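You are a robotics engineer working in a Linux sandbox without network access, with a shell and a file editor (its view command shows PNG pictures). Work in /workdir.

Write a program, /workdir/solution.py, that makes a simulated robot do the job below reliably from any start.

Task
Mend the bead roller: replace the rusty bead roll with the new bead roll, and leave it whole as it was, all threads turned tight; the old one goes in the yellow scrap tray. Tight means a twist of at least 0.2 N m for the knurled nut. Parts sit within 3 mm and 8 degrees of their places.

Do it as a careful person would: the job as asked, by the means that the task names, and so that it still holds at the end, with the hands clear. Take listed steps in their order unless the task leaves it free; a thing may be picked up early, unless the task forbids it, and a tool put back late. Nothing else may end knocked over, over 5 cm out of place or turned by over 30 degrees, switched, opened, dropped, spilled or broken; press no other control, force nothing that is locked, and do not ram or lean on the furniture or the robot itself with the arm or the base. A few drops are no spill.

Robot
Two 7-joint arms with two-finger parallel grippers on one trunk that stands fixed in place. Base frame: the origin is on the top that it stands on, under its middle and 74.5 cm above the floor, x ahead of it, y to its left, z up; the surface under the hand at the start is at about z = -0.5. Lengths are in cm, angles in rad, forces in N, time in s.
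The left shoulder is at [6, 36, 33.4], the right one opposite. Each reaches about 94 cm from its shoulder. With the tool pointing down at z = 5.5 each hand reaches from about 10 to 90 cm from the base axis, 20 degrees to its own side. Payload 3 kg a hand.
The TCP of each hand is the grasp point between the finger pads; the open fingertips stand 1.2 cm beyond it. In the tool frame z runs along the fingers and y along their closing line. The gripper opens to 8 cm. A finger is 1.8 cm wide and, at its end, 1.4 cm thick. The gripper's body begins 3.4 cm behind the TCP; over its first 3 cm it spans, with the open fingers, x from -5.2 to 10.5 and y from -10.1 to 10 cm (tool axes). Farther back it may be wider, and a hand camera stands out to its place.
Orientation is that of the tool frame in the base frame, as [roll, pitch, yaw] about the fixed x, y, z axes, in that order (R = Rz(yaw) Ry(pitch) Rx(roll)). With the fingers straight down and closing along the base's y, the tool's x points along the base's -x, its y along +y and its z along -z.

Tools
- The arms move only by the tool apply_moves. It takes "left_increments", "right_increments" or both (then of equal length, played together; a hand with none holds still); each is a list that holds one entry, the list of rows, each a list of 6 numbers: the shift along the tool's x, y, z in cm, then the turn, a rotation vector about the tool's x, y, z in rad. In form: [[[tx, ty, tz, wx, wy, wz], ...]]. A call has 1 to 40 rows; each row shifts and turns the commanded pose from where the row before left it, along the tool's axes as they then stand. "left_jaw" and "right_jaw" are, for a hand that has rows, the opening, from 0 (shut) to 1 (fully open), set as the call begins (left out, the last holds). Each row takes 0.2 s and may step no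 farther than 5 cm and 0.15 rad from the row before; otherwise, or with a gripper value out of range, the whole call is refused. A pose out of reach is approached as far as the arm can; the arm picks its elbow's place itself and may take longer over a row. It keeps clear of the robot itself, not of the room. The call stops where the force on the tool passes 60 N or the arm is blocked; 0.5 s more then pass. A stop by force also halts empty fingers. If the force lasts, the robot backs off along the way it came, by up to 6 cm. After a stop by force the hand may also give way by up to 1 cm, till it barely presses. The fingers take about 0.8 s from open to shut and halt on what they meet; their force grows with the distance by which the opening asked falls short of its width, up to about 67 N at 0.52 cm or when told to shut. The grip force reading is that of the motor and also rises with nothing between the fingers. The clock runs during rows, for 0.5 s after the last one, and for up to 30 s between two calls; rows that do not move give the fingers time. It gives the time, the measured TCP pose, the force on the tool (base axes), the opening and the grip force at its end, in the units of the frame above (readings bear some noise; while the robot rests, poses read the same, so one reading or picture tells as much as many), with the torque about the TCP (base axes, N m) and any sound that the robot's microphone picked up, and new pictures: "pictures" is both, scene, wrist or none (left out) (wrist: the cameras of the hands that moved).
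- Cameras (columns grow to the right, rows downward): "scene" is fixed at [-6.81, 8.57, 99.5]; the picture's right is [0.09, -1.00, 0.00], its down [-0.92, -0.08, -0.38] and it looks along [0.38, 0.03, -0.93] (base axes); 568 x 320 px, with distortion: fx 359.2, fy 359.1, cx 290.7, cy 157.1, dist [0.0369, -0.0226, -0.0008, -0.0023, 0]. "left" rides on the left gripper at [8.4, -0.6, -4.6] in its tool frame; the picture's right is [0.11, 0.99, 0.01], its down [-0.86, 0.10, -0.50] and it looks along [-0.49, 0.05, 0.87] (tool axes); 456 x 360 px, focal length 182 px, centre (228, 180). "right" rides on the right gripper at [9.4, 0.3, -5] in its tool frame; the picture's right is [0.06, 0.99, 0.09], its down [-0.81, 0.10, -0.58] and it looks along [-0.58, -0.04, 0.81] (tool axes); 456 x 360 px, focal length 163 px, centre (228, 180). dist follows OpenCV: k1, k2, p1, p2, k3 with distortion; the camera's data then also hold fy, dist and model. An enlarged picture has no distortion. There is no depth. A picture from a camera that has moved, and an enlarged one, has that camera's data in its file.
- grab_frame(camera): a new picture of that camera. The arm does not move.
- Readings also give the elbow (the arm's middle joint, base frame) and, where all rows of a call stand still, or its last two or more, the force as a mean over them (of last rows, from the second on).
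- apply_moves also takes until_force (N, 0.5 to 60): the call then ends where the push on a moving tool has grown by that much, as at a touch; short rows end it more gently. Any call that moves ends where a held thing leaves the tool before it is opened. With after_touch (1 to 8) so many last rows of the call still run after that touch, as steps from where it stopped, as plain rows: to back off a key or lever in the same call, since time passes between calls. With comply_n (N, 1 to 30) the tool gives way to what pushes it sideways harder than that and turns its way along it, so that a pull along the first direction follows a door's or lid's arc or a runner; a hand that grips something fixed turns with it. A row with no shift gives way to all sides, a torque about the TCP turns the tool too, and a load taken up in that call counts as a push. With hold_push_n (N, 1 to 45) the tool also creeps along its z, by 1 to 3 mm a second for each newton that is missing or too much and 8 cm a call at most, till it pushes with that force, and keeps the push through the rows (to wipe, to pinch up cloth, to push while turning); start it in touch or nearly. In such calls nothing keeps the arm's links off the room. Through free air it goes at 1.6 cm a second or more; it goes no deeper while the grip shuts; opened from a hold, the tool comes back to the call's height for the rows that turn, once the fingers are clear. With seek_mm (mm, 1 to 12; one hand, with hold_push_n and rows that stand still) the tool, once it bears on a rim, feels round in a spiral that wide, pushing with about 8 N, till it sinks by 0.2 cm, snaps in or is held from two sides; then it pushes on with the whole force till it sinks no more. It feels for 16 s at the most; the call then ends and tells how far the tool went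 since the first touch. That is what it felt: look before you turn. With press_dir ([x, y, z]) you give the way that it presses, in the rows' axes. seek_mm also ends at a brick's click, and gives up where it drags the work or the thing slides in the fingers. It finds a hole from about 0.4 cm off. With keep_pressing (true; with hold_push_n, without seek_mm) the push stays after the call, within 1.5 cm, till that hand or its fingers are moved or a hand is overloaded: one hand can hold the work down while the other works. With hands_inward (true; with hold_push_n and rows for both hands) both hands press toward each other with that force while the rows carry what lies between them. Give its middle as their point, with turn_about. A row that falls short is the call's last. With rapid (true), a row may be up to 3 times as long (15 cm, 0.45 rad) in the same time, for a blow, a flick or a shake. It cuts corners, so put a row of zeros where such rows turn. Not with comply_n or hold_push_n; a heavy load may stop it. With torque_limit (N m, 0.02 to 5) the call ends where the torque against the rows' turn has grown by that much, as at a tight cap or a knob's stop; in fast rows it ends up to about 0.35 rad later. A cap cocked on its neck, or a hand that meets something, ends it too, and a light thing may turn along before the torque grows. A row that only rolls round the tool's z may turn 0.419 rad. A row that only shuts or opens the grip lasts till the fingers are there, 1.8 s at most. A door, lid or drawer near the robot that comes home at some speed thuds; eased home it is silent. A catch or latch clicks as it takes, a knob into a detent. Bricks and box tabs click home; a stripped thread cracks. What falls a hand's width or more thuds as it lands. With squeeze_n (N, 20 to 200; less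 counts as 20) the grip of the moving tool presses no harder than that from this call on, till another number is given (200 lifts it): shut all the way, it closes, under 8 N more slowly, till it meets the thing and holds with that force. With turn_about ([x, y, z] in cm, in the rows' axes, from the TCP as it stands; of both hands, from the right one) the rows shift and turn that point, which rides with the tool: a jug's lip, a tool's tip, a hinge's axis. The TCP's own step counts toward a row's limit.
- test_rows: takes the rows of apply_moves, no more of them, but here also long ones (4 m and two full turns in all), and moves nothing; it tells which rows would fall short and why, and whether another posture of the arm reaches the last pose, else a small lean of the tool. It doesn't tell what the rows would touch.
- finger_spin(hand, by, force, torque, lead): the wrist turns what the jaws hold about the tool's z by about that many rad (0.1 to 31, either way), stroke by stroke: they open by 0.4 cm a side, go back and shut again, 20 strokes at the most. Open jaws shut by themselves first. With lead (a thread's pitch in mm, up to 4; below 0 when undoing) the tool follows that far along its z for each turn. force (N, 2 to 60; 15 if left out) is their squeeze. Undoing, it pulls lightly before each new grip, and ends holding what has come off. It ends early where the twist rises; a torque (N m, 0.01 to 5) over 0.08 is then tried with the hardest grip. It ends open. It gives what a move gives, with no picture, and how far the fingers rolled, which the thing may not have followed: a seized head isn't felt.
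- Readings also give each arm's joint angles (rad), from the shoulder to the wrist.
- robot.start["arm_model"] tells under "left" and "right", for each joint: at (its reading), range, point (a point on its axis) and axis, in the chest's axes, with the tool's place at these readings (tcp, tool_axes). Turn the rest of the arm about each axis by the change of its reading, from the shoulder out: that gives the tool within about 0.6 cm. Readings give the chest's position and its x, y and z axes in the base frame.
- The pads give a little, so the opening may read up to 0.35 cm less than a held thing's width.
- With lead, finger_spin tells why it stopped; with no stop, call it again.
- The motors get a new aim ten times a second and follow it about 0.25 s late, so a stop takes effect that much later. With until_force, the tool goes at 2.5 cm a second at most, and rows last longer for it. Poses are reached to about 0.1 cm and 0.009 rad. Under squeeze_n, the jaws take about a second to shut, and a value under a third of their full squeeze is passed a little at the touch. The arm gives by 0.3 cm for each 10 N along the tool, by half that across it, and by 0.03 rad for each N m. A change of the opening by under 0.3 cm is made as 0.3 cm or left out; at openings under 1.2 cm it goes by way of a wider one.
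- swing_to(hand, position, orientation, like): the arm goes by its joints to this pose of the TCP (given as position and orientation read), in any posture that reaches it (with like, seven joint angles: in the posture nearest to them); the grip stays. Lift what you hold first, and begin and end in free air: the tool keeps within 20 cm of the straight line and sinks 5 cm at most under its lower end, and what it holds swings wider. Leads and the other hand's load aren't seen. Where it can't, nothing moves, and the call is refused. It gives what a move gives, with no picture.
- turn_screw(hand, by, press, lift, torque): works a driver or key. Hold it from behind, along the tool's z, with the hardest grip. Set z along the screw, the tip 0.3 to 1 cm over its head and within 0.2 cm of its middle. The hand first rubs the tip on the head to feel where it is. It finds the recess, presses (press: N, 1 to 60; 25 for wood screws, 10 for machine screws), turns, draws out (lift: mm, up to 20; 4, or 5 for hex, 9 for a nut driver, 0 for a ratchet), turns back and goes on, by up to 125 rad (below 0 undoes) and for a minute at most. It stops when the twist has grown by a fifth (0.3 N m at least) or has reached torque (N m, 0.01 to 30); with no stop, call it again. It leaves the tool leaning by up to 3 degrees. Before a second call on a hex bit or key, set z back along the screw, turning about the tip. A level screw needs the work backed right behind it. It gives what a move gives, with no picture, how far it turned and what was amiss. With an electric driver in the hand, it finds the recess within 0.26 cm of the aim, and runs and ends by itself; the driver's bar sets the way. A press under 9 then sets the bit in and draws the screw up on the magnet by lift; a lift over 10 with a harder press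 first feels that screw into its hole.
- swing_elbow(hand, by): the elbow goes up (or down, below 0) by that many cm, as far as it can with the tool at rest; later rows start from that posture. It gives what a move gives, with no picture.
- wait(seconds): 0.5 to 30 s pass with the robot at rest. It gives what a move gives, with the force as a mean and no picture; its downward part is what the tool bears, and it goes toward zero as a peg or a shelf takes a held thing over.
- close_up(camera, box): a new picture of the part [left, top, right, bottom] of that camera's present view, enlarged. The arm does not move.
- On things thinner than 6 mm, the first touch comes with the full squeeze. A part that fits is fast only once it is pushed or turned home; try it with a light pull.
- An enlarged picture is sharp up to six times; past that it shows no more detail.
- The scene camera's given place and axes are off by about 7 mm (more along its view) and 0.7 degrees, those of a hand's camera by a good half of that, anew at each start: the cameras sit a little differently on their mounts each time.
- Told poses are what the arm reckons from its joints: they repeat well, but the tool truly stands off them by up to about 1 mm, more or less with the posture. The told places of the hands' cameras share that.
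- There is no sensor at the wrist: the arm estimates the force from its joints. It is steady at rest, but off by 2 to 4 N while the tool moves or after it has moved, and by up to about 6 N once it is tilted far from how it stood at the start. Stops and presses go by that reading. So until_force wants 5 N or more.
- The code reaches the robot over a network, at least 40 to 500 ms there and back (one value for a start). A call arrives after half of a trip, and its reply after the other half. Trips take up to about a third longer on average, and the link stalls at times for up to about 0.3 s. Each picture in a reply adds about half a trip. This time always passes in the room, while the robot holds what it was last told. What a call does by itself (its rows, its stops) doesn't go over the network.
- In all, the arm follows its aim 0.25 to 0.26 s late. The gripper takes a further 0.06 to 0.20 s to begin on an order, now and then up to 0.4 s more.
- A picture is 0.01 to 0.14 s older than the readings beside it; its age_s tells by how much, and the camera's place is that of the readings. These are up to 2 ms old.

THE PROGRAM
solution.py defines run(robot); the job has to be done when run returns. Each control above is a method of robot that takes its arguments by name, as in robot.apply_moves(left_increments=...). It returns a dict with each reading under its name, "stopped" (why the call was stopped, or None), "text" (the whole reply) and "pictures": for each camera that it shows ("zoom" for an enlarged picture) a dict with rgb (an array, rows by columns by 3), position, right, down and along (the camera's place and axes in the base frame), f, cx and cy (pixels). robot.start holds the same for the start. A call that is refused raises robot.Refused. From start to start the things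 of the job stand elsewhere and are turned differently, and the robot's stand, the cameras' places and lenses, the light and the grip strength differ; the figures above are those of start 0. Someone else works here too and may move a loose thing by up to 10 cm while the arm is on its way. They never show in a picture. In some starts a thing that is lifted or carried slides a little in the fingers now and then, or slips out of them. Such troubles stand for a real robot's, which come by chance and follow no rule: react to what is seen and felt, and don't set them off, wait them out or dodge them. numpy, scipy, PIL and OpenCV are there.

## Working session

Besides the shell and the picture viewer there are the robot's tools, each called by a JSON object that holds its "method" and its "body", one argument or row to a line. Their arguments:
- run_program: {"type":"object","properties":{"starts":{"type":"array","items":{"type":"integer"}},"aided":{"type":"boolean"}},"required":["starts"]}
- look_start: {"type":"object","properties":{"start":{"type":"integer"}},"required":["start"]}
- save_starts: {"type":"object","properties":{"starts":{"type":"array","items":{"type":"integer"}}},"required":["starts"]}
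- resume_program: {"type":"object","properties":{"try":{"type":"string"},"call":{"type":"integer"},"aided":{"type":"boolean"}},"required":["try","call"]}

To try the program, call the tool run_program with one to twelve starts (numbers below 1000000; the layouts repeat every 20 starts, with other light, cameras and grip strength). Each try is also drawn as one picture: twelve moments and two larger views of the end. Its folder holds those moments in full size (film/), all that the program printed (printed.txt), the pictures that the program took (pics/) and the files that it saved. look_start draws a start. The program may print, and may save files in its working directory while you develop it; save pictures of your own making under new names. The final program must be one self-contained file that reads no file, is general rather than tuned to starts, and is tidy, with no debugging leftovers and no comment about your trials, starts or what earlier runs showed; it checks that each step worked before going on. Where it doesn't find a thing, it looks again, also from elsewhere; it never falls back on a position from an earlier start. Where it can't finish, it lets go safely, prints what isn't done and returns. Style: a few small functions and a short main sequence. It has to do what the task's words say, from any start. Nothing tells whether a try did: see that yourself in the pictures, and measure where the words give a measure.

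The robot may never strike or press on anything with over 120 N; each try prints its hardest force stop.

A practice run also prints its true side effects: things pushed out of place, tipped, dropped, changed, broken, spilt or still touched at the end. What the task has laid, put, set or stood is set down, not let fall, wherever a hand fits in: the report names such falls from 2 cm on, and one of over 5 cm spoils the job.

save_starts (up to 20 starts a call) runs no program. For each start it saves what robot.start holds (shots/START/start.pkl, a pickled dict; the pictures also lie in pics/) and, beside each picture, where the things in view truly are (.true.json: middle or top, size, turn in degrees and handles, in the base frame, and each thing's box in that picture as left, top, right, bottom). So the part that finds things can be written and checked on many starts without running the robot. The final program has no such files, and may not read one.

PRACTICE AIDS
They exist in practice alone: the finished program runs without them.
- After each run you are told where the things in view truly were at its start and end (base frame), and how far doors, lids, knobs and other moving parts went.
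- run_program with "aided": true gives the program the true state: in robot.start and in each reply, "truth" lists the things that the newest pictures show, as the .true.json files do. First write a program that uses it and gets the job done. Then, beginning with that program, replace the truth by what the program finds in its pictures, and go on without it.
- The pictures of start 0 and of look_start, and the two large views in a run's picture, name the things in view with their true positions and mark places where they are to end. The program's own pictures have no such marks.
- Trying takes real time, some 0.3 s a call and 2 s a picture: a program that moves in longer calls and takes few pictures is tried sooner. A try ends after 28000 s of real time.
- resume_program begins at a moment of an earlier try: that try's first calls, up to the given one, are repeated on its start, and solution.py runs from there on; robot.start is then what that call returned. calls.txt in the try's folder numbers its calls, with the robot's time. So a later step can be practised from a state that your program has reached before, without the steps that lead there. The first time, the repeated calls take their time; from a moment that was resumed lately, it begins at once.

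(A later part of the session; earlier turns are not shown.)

```bash
cd /workdir && cat dev/src/1_*.py dev/src/2_*.py
```

```text
"""Mend the bead roller: take it apart, scrap the rusty roll, fit the new one and put it together again.

Every thing has a shape of convex pieces. It is found by its colour and measured by laying the edges of that shape
on the pictures of the hand cameras. Lengths are in cm, angles in rad.
"""
import contextlib
import itertools
from functools import cached_property

import cv2
import numpy as np
from scipy.spatial import ConvexHull, cKDTree
from scipy.spatial.transform import Rotation


class Trouble(Exception):
    """A step has not worked."""


# ---------------------------------------------------------------- poses

def pose(at=(0, 0, 0), turn=(0, 0, 0)):
    """A 4x4 pose from a place and a rotation vector or matrix."""
    T = np.eye(4)
    T[:3, :3] = turn if np.ndim(turn) == 2 else cv2.Rodrigues(np.array(turn, float))[0]
    T[:3, 3] = at
    return T


def level(at, yaw):
    return pose(at, (0, 0, yaw))


def pointing(at, yaw, pitch=0.0):
    """A hand pose with the fingers down. The camera is on the side that yaw points to; pitch raises that side."""
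    return level(at, yaw) @ pose(turn=(np.pi, 0, 0)) @ pose(turn=(0, pitch, 0))


def raised(T, by):
    return pose((0, 0, by)) @ T


def drawn_back(hand, by):
    return hand @ pose((0, 0, -by))


def inv(T):
    return np.linalg.inv(T)


def apply(T, points):
    """The points as moved by a pose, or by each of many poses."""
    shift = T[:3, 3] if T.ndim == 2 else T[:, None, :3, 3]
    return np.asarray(points, float) @ np.swapaxes(T[..., :3, :3], -1, -2) + shift


def place(T):
    return T[..., :3, 3]


def heading(T):
    return np.arctan2(T[..., 1, 0], T[..., 0, 0])


def lean(hand):
    """The angle between the fingers and straight down."""
    return np.arccos(np.clip(-hand[..., 2, 2], -1, 1))


def tilt(T):
    """The angle between a thing's own z and straight up."""
    return np.pi - lean(T)


def turn_of(T):
    return Rotation.from_matrix(T[:3, :3]).as_rotvec()


def norm(v):
    return np.linalg.norm(v, axis=-1)


def unit(v):
    return v / (norm(v)[..., None] + 1e-12)


def wrap(angle):
    return (angle + np.pi) % (2 * np.pi) - np.pi


# ---------------------------------------------------------------- shapes

class Solid:
    """A convex piece of a thing: its faces, and its edges with the two faces that meet there."""

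    def __init__(self, points):
        self.points = np.array(points, float)
        hull = ConvexHull(self.points)
        faces = hull.equations
        self.faces = np.unique(faces.round(4), axis=0)
        i, k = np.nonzero(hull.neighbors > np.arange(len(faces))[:, None])
        j = hull.neighbors[i, k]
        bend = np.sum(faces[i, :3] * faces[j, :3], axis=1)
        i, j, k, bend = (a[bend < 0.99999] for a in (i, j, k, bend))
        self.starts = self.points[hull.simplices[i, k - 1]]
        self.spans = self.points[hull.simplices[i, k - 2]] - self.starts
        self.sides, self.sharp = np.stack([faces[i], faces[j]]), bend < 0.75

    def outline(self, eye, spacing):
        """Points and directions along the edges that show from the eye."""
        front = (self.sides @ np.append(eye, 1) > 0).sum(axis=0)
        shown = (front == 1) | ((front == 2) & self.sharp)
        starts, spans = self.starts[shown], self.spans[shown]
        ends = np.cumsum(np.append(0, norm(spans)))
        along = np.arange(spacing / 2, ends[-1], spacing)
        n = np.searchsorted(ends, along) - 1
        return starts[n] + unit(spans[n]) * (along - ends[n])[:, None], unit(spans[n])

    def hides(self, eye, points, margin=0.01):
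        height = self.faces[:, :3] @ eye + self.faces[:, 3] - margin
        rate = (points - eye) @ self.faces[:, :3].T + 1e-12
        t = -height / rate
        return np.where(rate < 0, t, 0).max(axis=1).clip(0) < np.where(rate > 0, t, 1).min(axis=1).clip(None, 1)

    def distance(self, points):
        return (points @ self.faces[:, :3].T + self.faces[:, 3]).max(axis=-1)

    def skin(self, spacing):
        """Points spread over the surface."""
        low, high = self.points.min(axis=0), self.points.max(axis=0)
        grid = box(*[np.linspace(a, b, int((b - a) / spacing) + 2) for a, b in zip(low, high)])
        heights = grid @ self.faces[:, :3].T + self.faces[:, 3]
        depth = heights.max(axis=1)
        return (grid - depth[:, None] * self.faces[heights.argmax(axis=1), :3])[abs(depth) < spacing / 2]


def box(x, y, z):
    """All points with these coordinates; a single number stands for minus and plus that much."""
    return np.array(list(itertools.product(*[(-a, a) if np.isscalar(a) else a for a in (x, y, z)])), float)


def prism(xs, section):
    return np.array([(x, y, z) for x in xs for y, z in section], float)


def upright(profile, x=0.0, y=0.0):
    """Points of a turned piece, from (height, radius) pairs."""
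    angles = np.linspace(0, 2 * np.pi, 36, endpoint=False)
    return np.array([(x + r * np.cos(a), y + r * np.sin(a), h) for h, r in profile for a in angles])


def lying(profile, z=0.0):
    return upright(profile, x=z)[:, ::-1]


def mirrored(pieces, axis=0):
    return pieces + [p * np.where(np.arange(3) == axis, -1, 1) for p in pieces]


def hole(z, radius, x=0.0, y=0.0):
    """A thin disc that stands for the rim of a hole."""
    return upright([(z - 0.1, radius), (z + 0.015, radius)], x, y)


# The proportions of the things. Their size is measured in the pictures. A first piece is what others may lie on.
CHEEK = prism((4.3, 5.7), [(0.64, 1.2), (3, 1.2), (3, 5.7), (2.2, 8), (0.79, 8), (0.64, 7.85)])
FRAME = [box(10, 5.5, (0, 1.2))] + mirrored(mirrored([CHEEK, hole(1.2, 0.45, 8.6, 4.1)], 1) + [
    box((4.3, 5.7), 0.64, (1.2, 5.7)), lying([(0.6, 1.6), (3.5, 1.6)], 3),
    upright([(1.2, 0.8), (9.4, 0.8)], 8), upright([(9.4, 0.39), (10.85, 0.39), (11, 0.28)], 8)])
ROLL = [lying([(-3.5, 1.6), (3.5, 1.6)]), lying([(-0.45, 1.6), (-0.12, 1.85), (0.12, 1.85), (0.45, 1.6)]),
        lying([(-4.2, 0.8), (4.2, 0.8)]), lying([(-6, 0.52), (-5.9, 0.6), (5.9, 0.6), (6, 0.52)])]
KEEPER = [box(1.035, 1.36, (1.03, 2.39)), box(0.7, 0.56, (0, 1.03))] + mirrored([box((0.78, 1.035), 1.07, (0.35, 1))])
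BAR = [box(9.6, 1.5, (0, 0.8))] + mirrored([hole(0.8, 0.45, 8)])
NUT = [upright([(0.4, 1.46), (1.4, 1.46)]), upright([(0, 0.8), (0.4, 0.8)]), hole(1.4, 0.4)]
REST = [box(7.5, 4, (0, 1.15))] + mirrored(
    [box((4.6, 5.6), 1.55, (1.15, 2.75))] + mirrored([box((4.6, 5.6), (0.72, 1.55), (2.75, 3.55))], 1))
TRAY = ([box(9.6, 6.5, (0, 0.4))] + mirrored([box((9.2, 9.6), 6.5, (0, 3))])
        + mirrored([box(9.6, (6.1, 6.5), (0, 3))], 1))
LEAFLET = [prism((-21, 21), [(0, 0), (19.3, 0), (12.35, 26.5)])]
TRUNK = [upright([(0, 7), (100, 7)])] + mirrored([upright([(0, 8.5), (45, 10)], 6, 36)], 1)
STUD_LENGTH, PITCH = 0.8, 0.125

# The hand in tool axes. A finger's y counts from the face of its pad.
PAD, TIP = 0.28, 1.2
FINGER = [Solid(p) for p in (
    box(0.868, (0, 0.935), (-0.52, 1.01)),
    prism((-0.84, 0.84), [(0.9, -0.52), (1.447, -0.52), (1.447, 0.9), (0.9, 1.01)]),
    np.vstack([box(0.84, (0.776, 1.569), [-0.52]), box(1.11, (1.934, 2.7), [-2.57])]))]
KNUCKLE = [Solid(box(1.15, (1.1, 2.75), (-3.6, -2)))]
PALM = [Solid(np.vstack([box(1.5, 10.1, [-3.4]), box(2.3, 10.3, (-5, -10))]))]
FITTINGS = [Solid(p) for p in (
    box((-5.2, -2.3), 1.4, (-8, -3.8)), np.vstack([box((8, 9.6), 1.5, [-3.8]), box((6.7, 10.9), 1.6, (-5, -7.5))]),
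    np.vstack([box([7], 0.7, (-5.5, -7)), box([2], 0.7, (-8, -9.5))]))]
WRIST = Solid(upright([(-10, 6), (-28, 6)]))
FINGER_SKIN = np.vstack([s.skin(0.5) for s in FINGER + KNUCKLE] + [box((-0.8, 0, 0.8), (0, 0.7, 1.4), [TIP])])
HAND_SKIN = np.vstack([s.skin(0.9) for s in PALM + FITTINGS] + [WRIST.skin(3)])


class Thing:
    """A thing with its shape, and its pose on whatever carries it: the frame, a hand or the table.

    tilts: the turns, from upright, in which it may come to lie.
    """
    grounds = {"mat"}

    def __init__(self, name, colour, pieces, tilts=()):
        self.name, self.colour = name, colour
        self.carrier = self.local = None
        self.reshape(pieces)
        self.lies = [self.resting(pose(turn=turn)) for turn in ((0, 0, 0), *tilts)]

    def reshape(self, pieces):
        self.solids, self.points = [Solid(p) for p in pieces], np.vstack(pieces)
        self.corners = box(*zip(self.points.min(axis=0), self.points.max(axis=0)))
        self.bounds, self.middle = Solid(self.corners), self.corners.mean(axis=0)
        self.span = np.ptp(self.points, axis=0).max()
        self.small = self.span < 5
        self.skin = np.vstack([s.skin(self.span / 15) for s in self.solids])

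    def stretch(self, factors):
        self.reshape([s.points * factors for s in self.solids])

    def resting(self, T):
        """The pose that is turned like T, with the thing's middle over the origin and its lowest point at zero."""
        return pose(-np.append(apply(T, self.middle)[:2], apply(T, self.points)[:, 2].min())) @ T

    @property
    def lost(self):
        return self.local is None or isinstance(self.carrier, Thing) and self.carrier.lost

    @property
    def pose(self):
        return self.carrier.pose @ self.local if self.carrier else self.local

    def put(self, T, carrier=None):
        self.carrier, self.local = carrier, inv(carrier.pose) @ T if carrier else T

    def marks(self):
        """Points that should show the thing's colour, and points round it that should show the ground."""
        x, y, z = self.corners[0] - np.array([1, 1, 0]) * (0.8 + self.span / 30)
        along = np.linspace(-1, 1, 10)
        return (self.skin[np.arange(80) * 7919 % len(self.skin)] * (0.9, 0.9, 1),
                np.vstack([box(x * along, y, [z]), box(x, y * along, [z])]))

    def gaps(self, points):
        """How far each of the points of the base frame is from the thing."""
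        points = apply(inv(self.pose), points)
        gaps = self.bounds.distance(points)
        near = gaps < 3
        gaps[near] = np.min([solid.distance(points[near]) for solid in self.solids], axis=0)
        return gaps


class Leaflet(Thing):
    def marks(self):
        """It hides the ground behind it, so it is told by its front edge alone."""
        along = np.linspace(-20, 20, 20)
        return box(along, (1.2, 2), [1]), np.vstack([box(along, [-2], [0]), box((-25, -23, 23, 25), (0, 1, 2), [0])])

    def resting(self, T):
        return T


class Part(Thing):
    """A thing that has a seat on the frame.

    depth: how far it slides down into the seat. width: what the jaws span. grips: hand poses in its own axes.
    turns: the turns that leave it looking the same.
    """
    grounds = {"mat", "wood", "brass", "teal"}

    def __init__(self, name, colour, pieces, seat, depth, width, grips, tilts, turns=(pose(),)):
        super().__init__(name, colour, pieces, tilts)
        self.seat, self.depth, self.width, self.grips, self.turns = pose(seat), depth, width, grips, turns
        self.squeeze = 30 if self.small else 45


def make_parts(size):
    """The nuts, the bar, the keepers and the rolls of a roller of this size."""
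    def sized(pieces, seat, depth, width):
        return [p * size for p in pieces], np.multiply(seat, size), depth * size, width * size

    def from_above(tip_height):
        return [pointing((0, 0, tip_height + TIP), yaw) for yaw in (0, np.pi)]

    spins = [level((0, 0, 0), yaw) for yaw in np.arange(12) * np.pi / 6]
    rolls = [spin @ pose(turn=(a, 0, 0)) for spin in spins[::6] for a in np.arange(40) * np.pi / 20]
    on_barrel = [pointing((x * size, 0, 0), 0, pitch) @ pose((0, 0, -PAD))
                 for x in (1.65, -1.65, 2.5, -2.5) for pitch in (0, 0.15, 0.3, 0.45, 0.6)]
    leaning = [(0, pitch, 0) for pitch in (0.15, 0.35, 0.6)]
    toppled = [(0, np.pi / 2, 0), (0, np.pi, 0)]
    on_a_side = [(roll, 0, 0) for roll in (np.pi / 2, 1.17, 0.6)]
    nuts = [Part("knurled nut", "brass", *sized(NUT, (x, 0, 10.2), STUD_LENGTH, 2.9), from_above(0.35)[:1], toppled,
                 spins) for x in (8, -8)]
    bar = Part("bridge bar", "teal", *sized(BAR, (0, 0, 9.4), 1.6, 3), from_above(0.2), leaning + on_a_side[:1])
    keepers = [Part("keeper", "brass", *sized(KEEPER, (x, 0, 7), 1, 2.8), from_above(size + 0.35), toppled + on_a_side)
               for x in (5, -5)]
    old, new = (Part(name, colour, *sized(ROLL, (0, 0, 6.3), 2.5, 3.2), on_barrel, leaning, rolls)
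                for name, colour in (("rusty roll", "rust"), ("new roll", "grey")))
    return nuts, bar, keepers, old, new


# ---------------------------------------------------------------- pictures

# Logarithms of red and of blue over green, less those of the mat in the same picture.
COLOURS = {"mat": (0, 0), "grey": (0.15, 0.06), "teal": (-0.12, 0.12), "brass": (0.36, -0.45), "wood": (0.32, -0.13),
           "rust": (0.6, -0.2)}
LABELS, UNSEEN = [*COLOURS, "unseen"], len(COLOURS)
AHEAD, ASIDE = np.arange(4, 74), np.arange(-56, 66)
TABLE = box(AHEAD, ASIDE, [0])


def sample(image, pixels):
    return cv2.remap(image, pixels.astype(np.float32), None, cv2.INTER_LINEAR, borderMode=cv2.BORDER_REPLICATE)


def hidden(points, things, margin):
    """Which of the points lie behind one of the things; all in the camera's axes."""
    behind = np.zeros(len(points), bool)
    for solids, T in things:
        for solid in solids:
            behind |= solid.hides(place(inv(T)), apply(inv(T), points), margin)
    return behind


def jaws(opening):
    return [level((0, 0, 0), yaw) @ pose((0, opening / 2, 0)) for yaw in (0, np.pi)]


class View:
    """A picture from a hand's camera. Its colours are read from itself, its edges from its zoom."""

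    def __init__(self, picture, arm):
        self.rgb, self.arm, self.opening = np.asarray(picture["rgb"]), arm, arm.opening
        axes = np.column_stack([picture[k] for k in ("right", "down", "along")])
        self.told = pose(picture["position"], Rotation.from_matrix(axes).as_matrix())
        arm.told_mounts.append(inv(arm.pose) @ self.told)
        self.f, self.centre = picture["f"], np.array([picture["cx"], picture["cy"]]) - 0.5
        self.size = np.array(self.rgb.shape[1::-1])
        self.tone = np.sqrt(cv2.GaussianBlur(self.rgb.astype(np.float32), (0, 0), 0.7) + 4)
        self.zoom = self

    @property
    def hand(self):
        return self.told @ inv(np.mean(self.arm.told_mounts, axis=0))

    @property
    def from_base(self):
        return inv(self.hand @ self.arm.mount)

    def pixels(self, points):
        """Where points that are given in the camera's axes lie in the picture."""
        return self.centre + self.f * points[..., :2] / points[..., 2:].clip(1e-3)

    def holds(self, pixels):
        return np.all((pixels > 3) & (pixels < self.size - 4), axis=-1)

    def own_hand(self, mount):
        """The fingers, and the rest of the hand, in the camera's axes."""
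        fingers = [inv(mount) @ jaw for jaw in jaws(self.opening)]
        return [(FINGER, T) for T in fingers], [(KNUCKLE, T) for T in fingers] + [(PALM, inv(mount))]

    def pick(self, image, points, outside):
        """What an image of this view's size has at these points of the base frame."""
        pixels = self.pixels(apply(self.from_base, points))
        column, row = np.moveaxis(pixels.round().clip(0, self.size - 1).astype(int), -1, 0)
        values = image[row, column]
        values[~self.holds(pixels)] = outside
        return values

    def without(self, labels, things):
        """The labels, blanked out over the things, which are given in the camera's axes."""
        labels = labels.copy()
        for solids, T in things:
            for solid in solids:
                points = apply(T, np.vstack([solid.starts + t * solid.spans for t in np.linspace(0, 1, 12)]))
                if (points[:, 2] > 0.5).any():
                    rim = cv2.convexHull(self.pixels(points[points[:, 2] > 0.5]).astype(np.int32))
                    cv2.polylines(cv2.fillConvexPoly(labels, rim, UNSEEN), [rim], True, UNSEEN, 5)
        return labels

    @cached_property
    def labels(self):
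        """For each pixel the number of the nearest of the COLOURS. The hand and what it holds are left out."""
        logs = np.log(cv2.medianBlur(self.rgb, 3) + 8.0)
        hues = logs[..., ::2] - logs[..., 1:2]
        table = self.pick(hues, TABLE[::3], 0)
        green = np.vstack([table[table.sum(axis=1) < -0.1], [(-0.25, -0.18)]])
        mat = green[cKDTree(green).query_ball_point(green, 0.05, return_length=True).argmax()]
        labels = norm(hues[:, :, None] - mat - list(COLOURS.values())).argmin(axis=2).astype(np.uint8)
        load = [(self.arm.load.solids, inv(self.arm.mount) @ self.arm.load.local)] if self.arm.load else []
        return self.without(labels, itertools.chain(load, *self.own_hand(self.arm.mount)))

    def shows(self, colours, points, labels=None):
        """Which of the points of the base frame have one of these colours, and which have any."""
        found = self.pick(self.labels if labels is None else labels, points, UNSEEN)
        return np.isin(LABELS, list(colours))[found], found != UNSEEN


def colour_scores(labels, thing, poses):
    """For each pose, how well the thing would cover a patch of its colour that ends at its foot, in these views."""
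    inner, around = (apply(poses, points) for points in thing.marks())
    coloured, in_view = np.sum([view.shows([thing.colour], inner, labels[view]) for view in labels], axis=(0, 3))
    ground, shown = np.any([view.shows(thing.grounds - {thing.colour}, around, labels[view]) for view in labels], axis=0)
    return coloured / np.maximum(in_view + 10, 60) * np.where(shown, ground, 0.7).mean(axis=1) ** 2


def colour_votes(view, colour, points, things):
    """For each of the points in plain view, whether it has the colour. Points and things are in the camera's axes."""
    coloured, in_view = view.shows([colour], apply(inv(view.from_base), points[~hidden(points, things, 0)]))
    return coloured[in_view]


def edge_scores(view, things, moves, width):
    """For each move in the base frame, how well the edges of things[0] would then lie on contrast in the picture."""
    points, normals = edge_points(view, things, 0)
    if not len(points):
        return np.zeros(len(moves))
    seen = apply(things[0][1], points)
    across = normals * np.maximum(1, width * view.f / seen[:, 2:])
    pixels = view.pixels(apply(view.from_base @ moves @ inv(view.from_base), seen))
    contrast = norm(sample(view.tone, pixels + across) - sample(view.tone, pixels - across))
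    return np.sum(np.minimum(contrast, 2) * view.holds(pixels), axis=1)


def edge_points(view, things, which, step=5):
    """The visible edge points of things[which] in its own axes, and their normals in the picture.

    things: (solids, pose in the camera's axes) for everything that may be in the way.
    """
    solids, T = things[which]
    eye = place(inv(T))
    found = [s.outline(eye, step * norm(eye - s.points.mean(axis=0)) / view.f) for s in solids]
    points, ways = (np.concatenate(a) for a in zip(*found))
    owner = np.repeat(np.arange(len(solids)), [len(p) for p, _ in found])
    seen = apply(T, points)
    keep = view.holds(view.pixels(seen))
    for n, solid in enumerate(solids):
        test = keep & (owner != n)
        keep[test] = ~solid.hides(eye, points[test])
    keep[keep] = ~hidden(seen[keep], things[:which] + things[which + 1:], -0.03)
    way = unit(view.pixels(apply(T, points[keep] + 0.01 * ways[keep])) - view.pixels(seen[keep]))
    return points[keep], way[:, ::-1] * [1, -1]


def nearest_edges(view, pixels, normals, reach):
    """For each pixel, how far along its normal the picture has an edge, and how much to trust it."""
    steps = np.arange(-np.ceil(reach) - 1.5, np.ceil(reach) + 2, 0.5)
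    line = pixels[:, None] + steps[:, None] * normals[:, None]
    side = normals[:, None, ::-1] * [1, -1]
    tone = np.mean([sample(view.tone, line + a * side) for a in (-2, -1, 0, 1, 2)], axis=0)
    slope = norm(tone[:, 2:] - tone[:, :-2])
    before, here, after = slope[:, :-2], slope[:, 1:-1], slope[:, 2:]
    merit = np.sqrt(here) * ((here >= before) & (here > after)) * np.exp(-(steps[2:-2] / reach) ** 2)
    best = np.arange(len(pixels)), merit.argmax(axis=1)
    fine = (before[best] - after[best]) / np.minimum(before[best] - 2 * here[best] + after[best], -1e-6)
    return steps[2:-2][best[1]] + fine.clip(-1, 1) / 4, (merit[best] > 0) * np.clip(here[best] / 0.25 - 0.4, 0, 1)


def edge_votes(view, things, which):
    """For each point on a thing's edges, how far the picture bears it out, from zero to one."""
    points, normals = edge_points(view, things, which)
    if not len(points):
        return []
    seen = apply(things[which][1], points)
    slack = max(1.0, 0.05 * view.f / np.median(seen[:, 2]))
    gaps, trust = nearest_edges(view, view.pixels(seen), normals, 3 * slack)
    return (abs(gaps) < slack) * np.minimum(2 * trust, 1)


def share(votes, if_none):
    votes = np.concatenate(votes)
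    return (votes.sum() + 3 * if_none) / (len(votes) + 3)


def match(views, scene, leeway, reaches):
    """The changes to a scene that lay its edges on those in the pictures.

    scene(changes, view) gives the things to fit and the things that only hide them, in the camera's axes.
    leeway tells how large each change is likely to be; reaches are the search widths of the rounds.
    """
    basis = np.diag(leeway)[np.flatnonzero(leeway)]
    x = np.zeros(len(basis))
    for reach in reaches:
        found = []
        for view in views:
            fitted, hiding = scene(x @ basis, view)
            nudged = [scene(x @ basis + 1e-3 * change, view)[0] for change in basis]
            for n, (_, T) in enumerate(fitted):
                points, normals = edge_points(view, fitted + hiding, n)
                if len(points):
                    width = max(1.5, reach * view.f / np.median(apply(T, points)[:, 2]))
                    pixels = view.pixels(apply(T, points))
                    moved = np.array([view.pixels(apply(other[n][1], points)) - pixels for other in nudged])
                    found.append((np.sum(moved * normals, axis=2).T * 1e3, np.full(len(points), width / 3),
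                                  *nearest_edges(view, pixels, normals, width)))
        if not found:
            break
        slopes, spread, gaps, trust = (np.concatenate(a) for a in zip(*found))
        step = np.zeros(len(x))
        for _ in range(8):
            weighed = slopes.T * trust / (spread ** 2 + (gaps - slopes @ step) ** 2) / 4
            step = np.linalg.solve(weighed @ slopes + np.eye(len(x)), weighed @ gaps - x)
        x += step
    return x @ basis
```

```bash
cd /workdir && cat dev/src/3_*.py dev/src/4_*.py
```

```text
# ---------------------------------------------------------------- arms

STILL = [0.0] * 6
# Places from which a hand overlooks the table. At the first it is out of the other arm's way.
LOOKOUTS = {"right": [(42, -48, 38), (36, 2, 33), (42, -32, 33)], "left": [(38, 56, 35), (38, 28, 33)]}


class Arm:
    def __init__(self, robot, name):
        self.robot, self.name, self.load = robot, name, None
        self.side = 1 if name == "left" else -1
        self.shoulder = np.add(robot.start["arm_model"][name]["point"][0], robot.start["chest position"])
        self.lookouts = [pointing(at, np.pi, 0.3) for at in LOOKOUTS[name]]
        self.note(robot.start)
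        self.told_mounts, self.finger_views, self.beyond_reach = [], [], []
        self.lens = View(robot.start["pictures"][name], self)
        self.mount = self.told_mounts[0]

    def note(self, reply):
        turn = Rotation.from_euler("xyz", reply[f"{self.name}_orientation"])
        self.pose = pose(reply[f"{self.name}_position"], turn.as_matrix())
        self.opening, self.joints = reply[f"{self.name}_gripper_width"], reply[f"{self.name}_joint angles"]
        self.torque, self.stopped = reply[f"{self.name}_moment"][2], reply.get("stopped") or ""

    def wrist(self, hand):
        """Where the wrist is, from the shoulder, at this pose of the hand."""
        return place(drawn_back(hand, 21)) - self.shoulder

    def bearing(self, hand):
        return np.arctan2(self.wrist(hand)[..., 1], self.wrist(hand)[..., 0])

    def twist(self, hand):
        """How far the last joint stands from the middle of its range at this pose of the hand."""
        return wrap(heading(hand) - self.bearing(hand) - np.pi + self.side * np.pi / 4)

    def strain(self, hand):
        """Zero where the arm has room to spare at this pose of the hand, and about one at the end of its range."""
        wrist, other = self.wrist(hand), self.shoulder * (1, -1, 1)
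        excess = [(33 - norm(wrist[..., :2])) / 3, (norm(wrist) - 72) / 6, (-self.side * wrist[..., 1] - 66) / 4,
                  (abs(self.twist(hand)) + lean(hand) - 2.1) / 0.6]
        excess += [(26 - norm((place(drawn_back(hand, by)) - other)[..., :2])) / 3 for by in (5, 21)]
        excess += [2 - norm(wrist - self.wrist(missed)) / 2 for missed in self.beyond_reach]
        return np.max(excess, axis=0).clip(0)

    def upright_at(self, spots, twist=0.0):
        """Hand poses at the spots, with the fingers straight down and the last joint at that twist."""
        return np.array([pointing(at, twist - self.twist(pointing(at, 0))) for at in spots])

    def path(self, start, goal, stride=4.0, bow=0.0):
        """Hand poses from start to goal, turning the way that the wrist has room for. bow bends the line aside."""
        a, b = place(start), place(goal)
        swing = self.twist(goal) - self.twist(start) + self.bearing(goal) - self.bearing(start)
        tip = turn_of(inv(level(a, swing) @ start) @ goal)
        aside = bow * unit(np.cross(b - a, (0, 0, 1)))
        n = int(np.ceil(max(np.hypot(norm(b - a), np.pi * bow) / stride, (abs(swing) + norm(tip)) / 0.145) - 1e-3))
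        return [pose(a + t * (b - a) + np.sin(np.pi * t) * aside,
                     (level(a, t * swing) @ start @ pose(turn=t * tip))[:3, :3]) for t in np.arange(1, n + 1) / n]

    def play(self, rows, opening=None, **options):
        """Runs the rows, and tells whether they ran to their end."""
        if opening is not None:
            options[f"{self.name}_jaw"] = float(min(opening / 8, 1))
        for n in range(0, max(len(rows), 1), 40):
            self.note(self.robot.apply_moves(**{f"{self.name}_increments": [rows[n:n + 40] or [STILL]]}, **options))
            if self.stopped:
                break
        if self.load and (self.opening < 0.4 or "left the tool" in self.stopped):
            part = self.unload()
            part.put(None)
            raise Trouble(f"the {part.name} slipped out of the fingers")
        return not self.stopped

    def unload(self, carrier=None):
        part, self.load = self.load, None
        part.put(part.pose, carrier)
        return part

    def follow(self, poses, **options):
        steps = [inv(a) @ b for a, b in zip([self.pose] + poses, poses)]
        return self.play([np.append(place(step), turn_of(step)).round(5).tolist() for step in steps], **options)

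    def move(self, goal, stride=4.0, **options):
        return self.follow(self.path(self.pose, goal, stride), **options)

    def rise_to(self, height):
        if self.pose[2, 3] < height - 0.5:
            self.move(raised(self.pose, height - self.pose[2, 3]))

    def unwind(self):
        """If the shoulder has wound itself up, swings it back to its plain posture, high over the table."""
        if abs(self.joints[2]) > 1.5:
            here = self.pose
            self.rise_to(34)
            plain = [float(self.bearing(self.pose)), 0, 0, self.joints[3], 0, 1, self.joints[6]]
            with contextlib.suppress(self.robot.Refused):
                self.note(self.robot.swing_to(
                    hand=self.name, position=place(self.pose).tolist(), like=plain,
                    orientation=Rotation.from_matrix(self.pose[:3, :3]).as_euler("xyz").tolist()))
            self.move(here)

    def look(self, points=None):
        """A picture, enlarged to these points if any are given."""
        if points is None:
            view = View(self.robot.grab_frame(camera=self.name)["pictures"][self.name], self)
        else:
            size = self.lens.size
            pixels = self.lens.pixels(apply(inv(self.pose @ self.mount), points)).clip(0, size)
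            low, high = pixels.min(axis=0), pixels.max(axis=0)
            half = size / 2 * np.clip(max((high - low + 30) / size), 0.25, 1)
            middle = np.clip((low + high) / 2, half, size - half)
            part = [int(v) for v in (*(middle - half), *(middle + half))]
            view = View(self.robot.close_up(camera=self.name, box=part)["pictures"]["zoom"], self)
        self.pose = view.hand
        return view


# ---------------------------------------------------------------- what is where

# How far a thing is likely to be off: shift (3), turn (3), size, and length against width.
UNSIZED = (0.6, 0.6, 0.3, 0, 0, 0.08, 0.05, 0.03)
SHIFTED = (0.6, 0.6, 0.05, 0, 0, 0.08, 0, 0)
TUMBLED = (0.6, 0.6, 0.4, 0.12, 0.12, 0.12, 0, 0)
STANDING = (0.2, 0.2, 0.03, 0, 0, 0.03, 0, 0)
LOOSE = (0.3, 0.3, 0.06, 0.005, 0.03, 0.05, 0, 0)
SEATED = (0.03, 0.03, 0.15, 0.005, 0.005, 0.03, 0, 0)
HELD = (0.15, 0.015, 0.15, 0.005, 0.05, 0.005, 0, 0)
WIDE, NEAR = (1, 0.8, 0.6, 0.45, 0.3, 0.2, 0.12, 0.08), (0.4, 0.3, 0.2, 0.12, 0.08)
BORNE_OUT = 0.75


def stretching(change):
    return 1 + change[6] + change[7] * np.array([1, -1, 0])


def spread(spots, yaws, T):
    """The pose T, turned by each of the yaws and shifted to each of the spots."""
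    poses = np.tile([level((0, 0, 0), yaw) @ T for yaw in yaws], (len(spots), 1, 1))
    poses[:, :3, 3] += np.repeat(spots, len(yaws), axis=0)
    return poses


class Scene:
    """What is known about the arms and the things on the table."""

    def __init__(self, robot):
        self.arms = [Arm(robot, "right"), Arm(robot, "left")]
        self.at_work = self.arms[0]
        self.frame = Thing("bead roller", "teal", FRAME + [BAR[0] + (0, 0, 9.4)])
        self.tray = Thing("scrap tray", "brass", TRAY)
        self.rest = Thing("roll rest", "wood", REST)
        self.stands = [self.frame, self.tray, self.rest]
        self.things = self.stands + [Leaflet("leaflet", "grey", LEAFLET), Thing("trunk", "grey", TRUNK)]
        self.things[-1].put(pose())
        self.height, self.home = 0.0, None
        self.bare = np.zeros(len(TABLE), bool)

    def known(self, but=()):
        return [thing for thing in self.things if not thing.lost and thing not in but]

    def in_the_way(self, view, but=()):
        others = [(thing.solids, self.seen_pose(view, thing)) for thing in self.known(but)]
        return others + [*itertools.chain(*view.own_hand(view.arm.mount))]

    @staticmethod
    def seen_pose(view, thing):
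        return inv(view.arm.mount) @ thing.local if thing.carrier is view.arm else view.from_base @ thing.pose

    def floor(self, points):
        """The points, set down on the table or on a plate that stands there."""
        points = points * (1, 1, 0) + (0, 0, self.height)
        for thing in set(self.stands) & set(self.known()):
            plate = thing.solids[0]
            over = plate.distance(apply(inv(thing.pose), points) * (1, 1, 0)) < 0.01
            points[over, 2] = apply(thing.pose, plate.points)[:, 2].max()
        return points

    def clearance(self, points, but=()):
        return min(points[:, 2].min() - self.height, *(thing.gaps(points).min() for thing in self.known(but)))

    def seat(self, part):
        return self.frame.pose @ part.seat

    def over_seat(self, part):
        """How high the part stands over its seat, if it is in line with it."""
        off = inv(self.seat(part)) @ part.pose
        turned = min(norm(turn_of(off @ turn @ flip)) for turn in part.turns for flip in jaws(0))
        return off[2, 3] if norm(off[:2, 3]) < 0.3 and turned < (0.3 if part.small else 0.1) else np.inf

    def note_mat(self, view):
        """Marks where the view shows the bare mat."""
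        points = TABLE + (0, 0, self.height)
        bare, in_view = view.shows(["mat"], points)
        seen = apply(view.from_base, points)
        in_view &= (bare | ~hidden(seen, self.in_the_way(view), 0.7)) & (norm(seen) < 2 * view.told[2, 3])
        self.bare[in_view] = bare[in_view]
        taken = cv2.medianBlur(np.uint8(self.bare).reshape(len(AHEAD), -1), 5).ravel() == 0
        self.room = cKDTree(TABLE[taken]).query(TABLE)[0]
        self.table = Solid((TABLE[self.room > 2.5, None] + box(2.5, 2.5, 99)).reshape(-1, 3))

    def spots_for(self, thing):
        """Where the thing may have come to lie: anywhere on the table, and a part also up on the frame."""
        spots = self.floor(TABLE[(TABLE % (1 + (thing.span > 14)) == 0).all(axis=1)])
        if not isinstance(thing, Part):
            return spots
        on_frame = spots[self.frame.gaps(spots) < 0.1]
        return np.vstack([spots] + [on_frame + (0, 0, z) for z in range(1, 11)])

    def guesses(self, views, thing):
        """The few poses that best explain those patches of the thing's colour that no known thing explains."""
        alike = [other for other in self.known([thing]) if other.colour == thing.colour]
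        labels = {view: view.without(view.labels, [(other.solids, self.seen_pose(view, other)) for other in alike])
                  for view in views}
        spots, reach = self.spots_for(thing), thing.span / 6
        spots = spots[np.any([view.shows([thing.colour], spots + shift, labels[view])[0] for view in views
                              for shift in box((-reach, 0, reach), (-reach, 0, reach), [1])], axis=0)]
        yaws = np.arange(0, 2 * np.pi, 1.2 if thing.small else min(np.pi / 10, 5 / thing.span))
        poses = np.vstack([spread(spots, yaws, lie) for lie in thing.lies[:1 if thing.small else 4]])
        poses = poses[self.table.distance(apply(poses, [thing.middle])[:, 0]) < -thing.span / 10]
        merit = np.concatenate([colour_scores(labels, thing, batch) for batch in np.array_split(poses, 8)])
        merit *= 1 - 0.2 * tilt(poses)
        for _ in range(4):
            if merit.max(initial=0) > 0.2:
                best = poses[merit.argmax()]
                merit[norm(place(poses) - place(best)) < 2.5] = 0
                yield best

    def snap(self, views, things, pivot, steps, yaws):
        """Slides and turns the first thing, which carries the others, to where their edges lie on the most contrast."""
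        moves, merit = spread(pivot + box(steps, steps, [0]), yaws, pose(-pivot)), 0
        for view, thing in itertools.product(views, things):
            seen = [(thing.solids, view.from_base @ thing.pose), *self.in_the_way(view, [thing])]
            merit += edge_scores(view.zoom, seen, moves, (steps[1] - steps[0]) * 0.7)
        things[0].put(moves[merit.argmax()] @ things[0].pose)

    def measure(self, views, thing, leeway, reaches=NEAR):
        """Fits the thing to the views, if their edges and colours bear it out. Gives how well they do, or zero."""
        centre = level(apply(thing.pose, thing.middle * (0, 0, thing.small)), heading(thing.pose))
        pivot = thing.local if isinstance(thing.carrier, Arm) else inv(centre) @ thing.pose
        zooms = [view.zoom for view in views]
        around = {view: self.in_the_way(view, [thing]) for view in views + zooms}
        axes = {view: self.seen_pose(view, thing) @ inv(pivot) for view in around}

        def seen(change, view):
            return axes[view] @ pose(change[:3], change[3:6]) @ pivot @ np.diag([*stretching(change), 1])

        change = match(zooms, lambda change, view: ([(thing.solids, seen(change, view))], around[view]), leeway, reaches)
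        edges = [edge_votes(view, [(thing.solids, seen(change, view)), *around[view]], 0) for view in zooms]
        colours = [colour_votes(view, thing.colour, apply(seen(change, view), thing.marks()[0]), around[view])
                   for view in views]
        merit = share(edges, 0) + 0.45 * share(colours, 1)
        if merit < BORNE_OUT:
            return 0
        thing.local = thing.local @ inv(pivot) @ pose(change[:3], change[3:6]) @ pivot
        if change[6]:
            thing.stretch(stretching(change))
        return merit

    def recognise(self, views, thing, guesses, leeway, least=BORNE_OUT):
        """Puts the thing where it best fits the views, starting from the guesses. Tells whether it fits anywhere."""
        if thing.small:
            spots = [place(guess) for guess in guesses]
            guesses = [T for lie in thing.lies for T in spread(spots, np.arange(10) * np.pi / 5, lie)]
        shape = [solid.points for solid in thing.solids]
        steps = np.linspace(-1, 1, 7 if thing.small else 13) * (0.8 + thing.span / 12)
        yaws = np.linspace(-0.3, 0.3, 5 if thing.small else 15)
        found = [(least, None, shape)]
        for guess in guesses:
            thing.put(guess)
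            self.snap(views, [thing], apply(guess, thing.middle * (0, 0, 1)), steps, yaws)
            merit = self.measure(views, thing, leeway, WIDE)
            if isinstance(thing, Part):
                body = apply(thing.pose, np.vstack([thing.points, (thing.skin + thing.middle) / 2]))
                merit += min(0, self.clearance(body, [thing]) + 0.15)
            found.append((merit, thing.pose, [solid.points for solid in thing.solids]))
            if leeway[6]:
                thing.reshape(shape)
        _, best, shape = max(found, key=lambda option: option[0])
        thing.put(best)
        thing.reshape(shape)
        return not thing.lost


def calibrate_on_fingers(arm):
    """Finds how the camera truly sits on the hand, from where it sees the fingers."""
    views = arm.finger_views = arm.finger_views[-2:]

    def improved(mount, leeway, reaches):
        change = match(views, lambda change, view: view.own_hand(mount @ pose(change[:3], change[3:])), leeway, reaches)
        return mount @ pose(change[:3], change[3:])

    def merit(mount):
        return share([edge_votes(view, sum(view.own_hand(mount), []), n) for view in views for n in (0, 1)], 0)

    steps = np.linspace(-1.2, 1.2, 7)
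    tries = []
    for shift in sorted(box(steps, steps, 1.5 * steps), key=lambda shift: norm(shift * (1, 1, 0.7))):
        mount = improved(arm.mount @ pose(shift), [0.5] * 3 + [0] * 3, (0.3, 0.25, 0.2, 0.1))
        if merit(mount) > 0.3:
            tries.append(improved(mount, [0.5] * 3 + [0.004] * 3, (0.15, 0.1, 0.06, 0.04)))
            if merit(tries[-1]) > 0.7:
                break
    if max(map(merit, tries), default=0) < 0.5:
        raise Trouble(f"the {arm.name} camera does not show its fingers clearly")
    arm.mount = max(tries, key=merit)


def calibrate_on_frame(frame, arm, views):
    """Measures the size and height of the roller together with the camera's seat, from views all round it."""
    def changed(change):
        return arm.mount @ pose(change[:3], change[3:6]), frame.pose @ level(change[6:9], change[9])

    def model(change, view):
        mount, T = changed(change)
        fingers, hand = view.own_hand(mount)
        if view in arm.finger_views:
            return fingers, hand
        sag = pose(change[11:].reshape(-1, 3)[views.index(view)])
        return [(frame.solids, inv(sag @ view.hand @ mount) @ T @ np.diag([1 + change[10]] * 3 + [1]))], fingers + hand

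    leeway = [0.1] * 3 + [0.004] * 3 + [0.5, 0.5, 0.5, 0.03, 0.02] + [0.02] * 3 * len(views)
    change = match(arm.finger_views + views, model, leeway, NEAR + (0.05,))
    arm.mount, frame.local = changed(change)
    frame.stretch(1 + change[10])
```

```bash
cd /workdir && cat dev/src/5_*.py
```

```text
# ---------------------------------------------------------------- getting about and looking

RISES = (0, 2.5, 5, 8, 12, 17, 23, 30)
SEARCH = ((30, 5), (38, -22), (38, 36), (18, 12), (58, -25), (58, 48))


def cheapest(prices, surcharge):
    """The least sum of price and surcharge, and its index. Only surcharges that may matter are worked out."""
    best = np.inf, 0
    for n in np.argsort(prices)[:400]:
        if prices[n] < best[0]:
            best = min(best, (prices[n] + surcharge(n), n))
    return best


def hand_points(opening, load=None):
    """Points on the hand and on what it holds, in tool axes."""
    held = [apply(load.local, load.skin)] if load else []
    return np.vstack([HAND_SKIN] + [apply(jaw, FINGER_SKIN) for jaw in jaws(opening)] + held)


def crowding(scene, points, margin, but=None):
    """Zero where the points keep the margin from the table and from all things but one, and one where they touch."""
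    return max(0, 1 - scene.clearance(points.reshape(-1, 3), [but]) / margin) ** 2


def travel(scene, arm, goal, **options):
    """Takes the hand to the goal by the lowest way that is clear, with the other arm out of the way."""
    def way(rise, descent, bow):
        up = raised(arm.pose, rise)
        return np.array([up, *arm.path(up, raised(goal, descent), bow=bow)])

    def risk(hands):
        return 30 * arm.strain(hands).max() ** 2 + 200 * crowding(scene, apply(hands, points), 3, arm.load)

    if scene.at_work is not arm:
        travel(scene, scene.at_work, scene.at_work.lookouts[0])
        scene.at_work = arm
    points = hand_points(max(arm.opening, options.get("opening", 0)), arm.load)[::2]
    shapes = box(RISES, RISES, (0, 6, -6, 12, -12))
    up, *across = hands = way(*shapes[cheapest(abs(shapes).sum(axis=1), lambda n: risk(way(*shapes[n])))[1]])
    if not arm.follow(arm.path(arm.pose, up) + across + arm.path(hands[-1], goal), **options):
        raise Trouble(f"the {arm.name} arm was stopped on its way")
    if norm(arm.wrist(arm.pose) - arm.wrist(goal)) > 1.5:
        arm.beyond_reach += [goal, arm.pose]
        arm.move(pose(6 * unit(place(arm.lookouts[0] - arm.pose))) @ arm.pose, stride=1, until_force=9)
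        raise Trouble(f"the {arm.name} arm does not reach that far")


def look_round(scene, over, points=None):
    """Views from all round, with the hand as near to that place as it can be, and zooms on the points."""
    arm, views, shifts = scene.arms[int(over[1] > 28)], [], np.arange(-12, 13, 4)
    spots = over + box(shifts, shifts, RISES)
    for twist, back in ((0, 8), (-2, 0), (0, 0), (2, 0)):
        hands = arm.upright_at(spots, twist) @ pose((-back, 0, 0))
        prices = norm(spots - over) + 20 * arm.strain(hands) ** 2
        _, best = cheapest(prices, lambda n: 200 * crowding(scene, apply(hands[n], hand_points(5)), 4))
        travel(scene, arm, hands[best], opening=5)
        views.append(arm.look())
        if points is not None:
            views[-1].zoom = arm.look(points)
    return views


def inspect(scene, thing, guess):
    """Looks closely at where the thing is guessed to be, and tells whether it is there."""
    middle, reach = apply(guess, thing.middle), thing.span / 2 + 1.5
    top = apply(guess, thing.corners)[:, 2].max()
    views = look_round(scene, np.append(middle[:2], top + (8 if thing.small else 14)), middle + box(reach, reach, 2.5))
    guesses = [T for T in scene.guesses(views, thing) if norm(place(T) - place(guess)) < reach + 2]
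    leeway = TUMBLED if isinstance(thing, Part) else UNSIZED if scene.home is None else SHIFTED
    return scene.recognise(views, thing, guesses[:1 if thing.small else 4] or [guess], leeway, 0.9)


def find(scene, thing):
    """Looks for the thing from above where the hand is, then from elsewhere."""
    before, here = None if thing.lost else thing.pose, place(scene.at_work.pose)
    scene.at_work.rise_to(24)
    thing.put(None)
    for x, y in (here[:2], *SEARCH):
        for guess in list(scene.guesses(look_round(scene, np.array([x, y, 28])), thing)):
            if inspect(scene, thing, guess):
                if before is not None and np.cos(heading(thing.pose) - heading(before)) < 0:
                    thing.put(thing.pose @ level((0, 0, 0), np.pi))
                if isinstance(thing, Part) and -0.3 < scene.over_seat(thing) < thing.depth + 0.3:
                    thing.put(thing.pose, scene.frame)
                return
    raise Trouble(f"the {thing.name} is nowhere to be seen")


def confirm(scene, thing, view):
    """Measures the thing from where the hand is, and tells whether it is about where it was."""
    arm = view.arm
    leeway = {arm: HELD, scene.frame: SEATED}.get(thing.carrier, LOOSE) if isinstance(thing, Part) else STANDING
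    if thing.small:
        view.zoom = arm.look(apply(thing.pose, thing.corners))
    return scene.measure([view], thing, leeway) or scene.measure([view], thing, np.multiply(leeway, 3), WIDE)


def check(scene, *things):
    """Measures the things. One that has gone is found anew, and the step has to begin again."""
    view = scene.at_work.look()
    for thing in things:
        if not confirm(scene, thing, view):
            if thing is not view.arm.load:
                find(scene, thing)
            raise Trouble(f"the {thing.name} was not where it had been")


def overlook(scene):
    """Takes both hands over the table, calibrates their cameras and finds the large things. Gives the views."""
    right, left = scene.arms
    views = []
    for arm in scene.arms:
        arm.rise_to(35)
    for arm, lookout, opening in ((right, 2, 8), (left, 1, 8), (left, 0, 3), (right, 1, 3)):
        scene.at_work = arm
        arm.move(arm.lookouts[lookout], opening=opening)
        views.append(arm.look())
        arm.finger_views.append(arm.look(apply(arm.pose, box(1, opening / 2 + 1.6, (-2, TIP)))))
    for arm in scene.arms:
        calibrate_on_fingers(arm)
    for view in views:
        scene.note_mat(view)
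    for thing in scene.things[:4]:
        guesses = list(scene.guesses(views, thing))
        if guesses and not scene.recognise(views, thing, guesses, UNSIZED):
            thing.put(guesses[0])
    return views


def size_up(scene):
    """Looks at the roller from all round. Finds the height of the table, and gives the size of the roller."""
    frame = scene.frame
    views = look_round(scene, apply(frame.pose, (0, 0, 18)), apply(frame.pose, frame.corners))
    frame.reshape([piece * frame.span / 20 for piece in FRAME + [BAR[0] + (0, 0, 9.4)]])
    if not scene.measure(views, frame, UNSIZED[:7] + (0,), WIDE):
        frame.put(None)
        raise Trouble("the bead roller was not where it had been")
    calibrate_on_frame(frame, scene.at_work, [view.zoom for view in views])
    frame.reshape([piece * frame.span / 20 for piece in FRAME])
    scene.height, scene.home = frame.pose[2, 3], frame.pose
    for thing in set(scene.stands) & set(scene.known()):
        thing.put(raised(thing.pose, scene.height - thing.pose[2, 3]))
    return frame.span / 20
```

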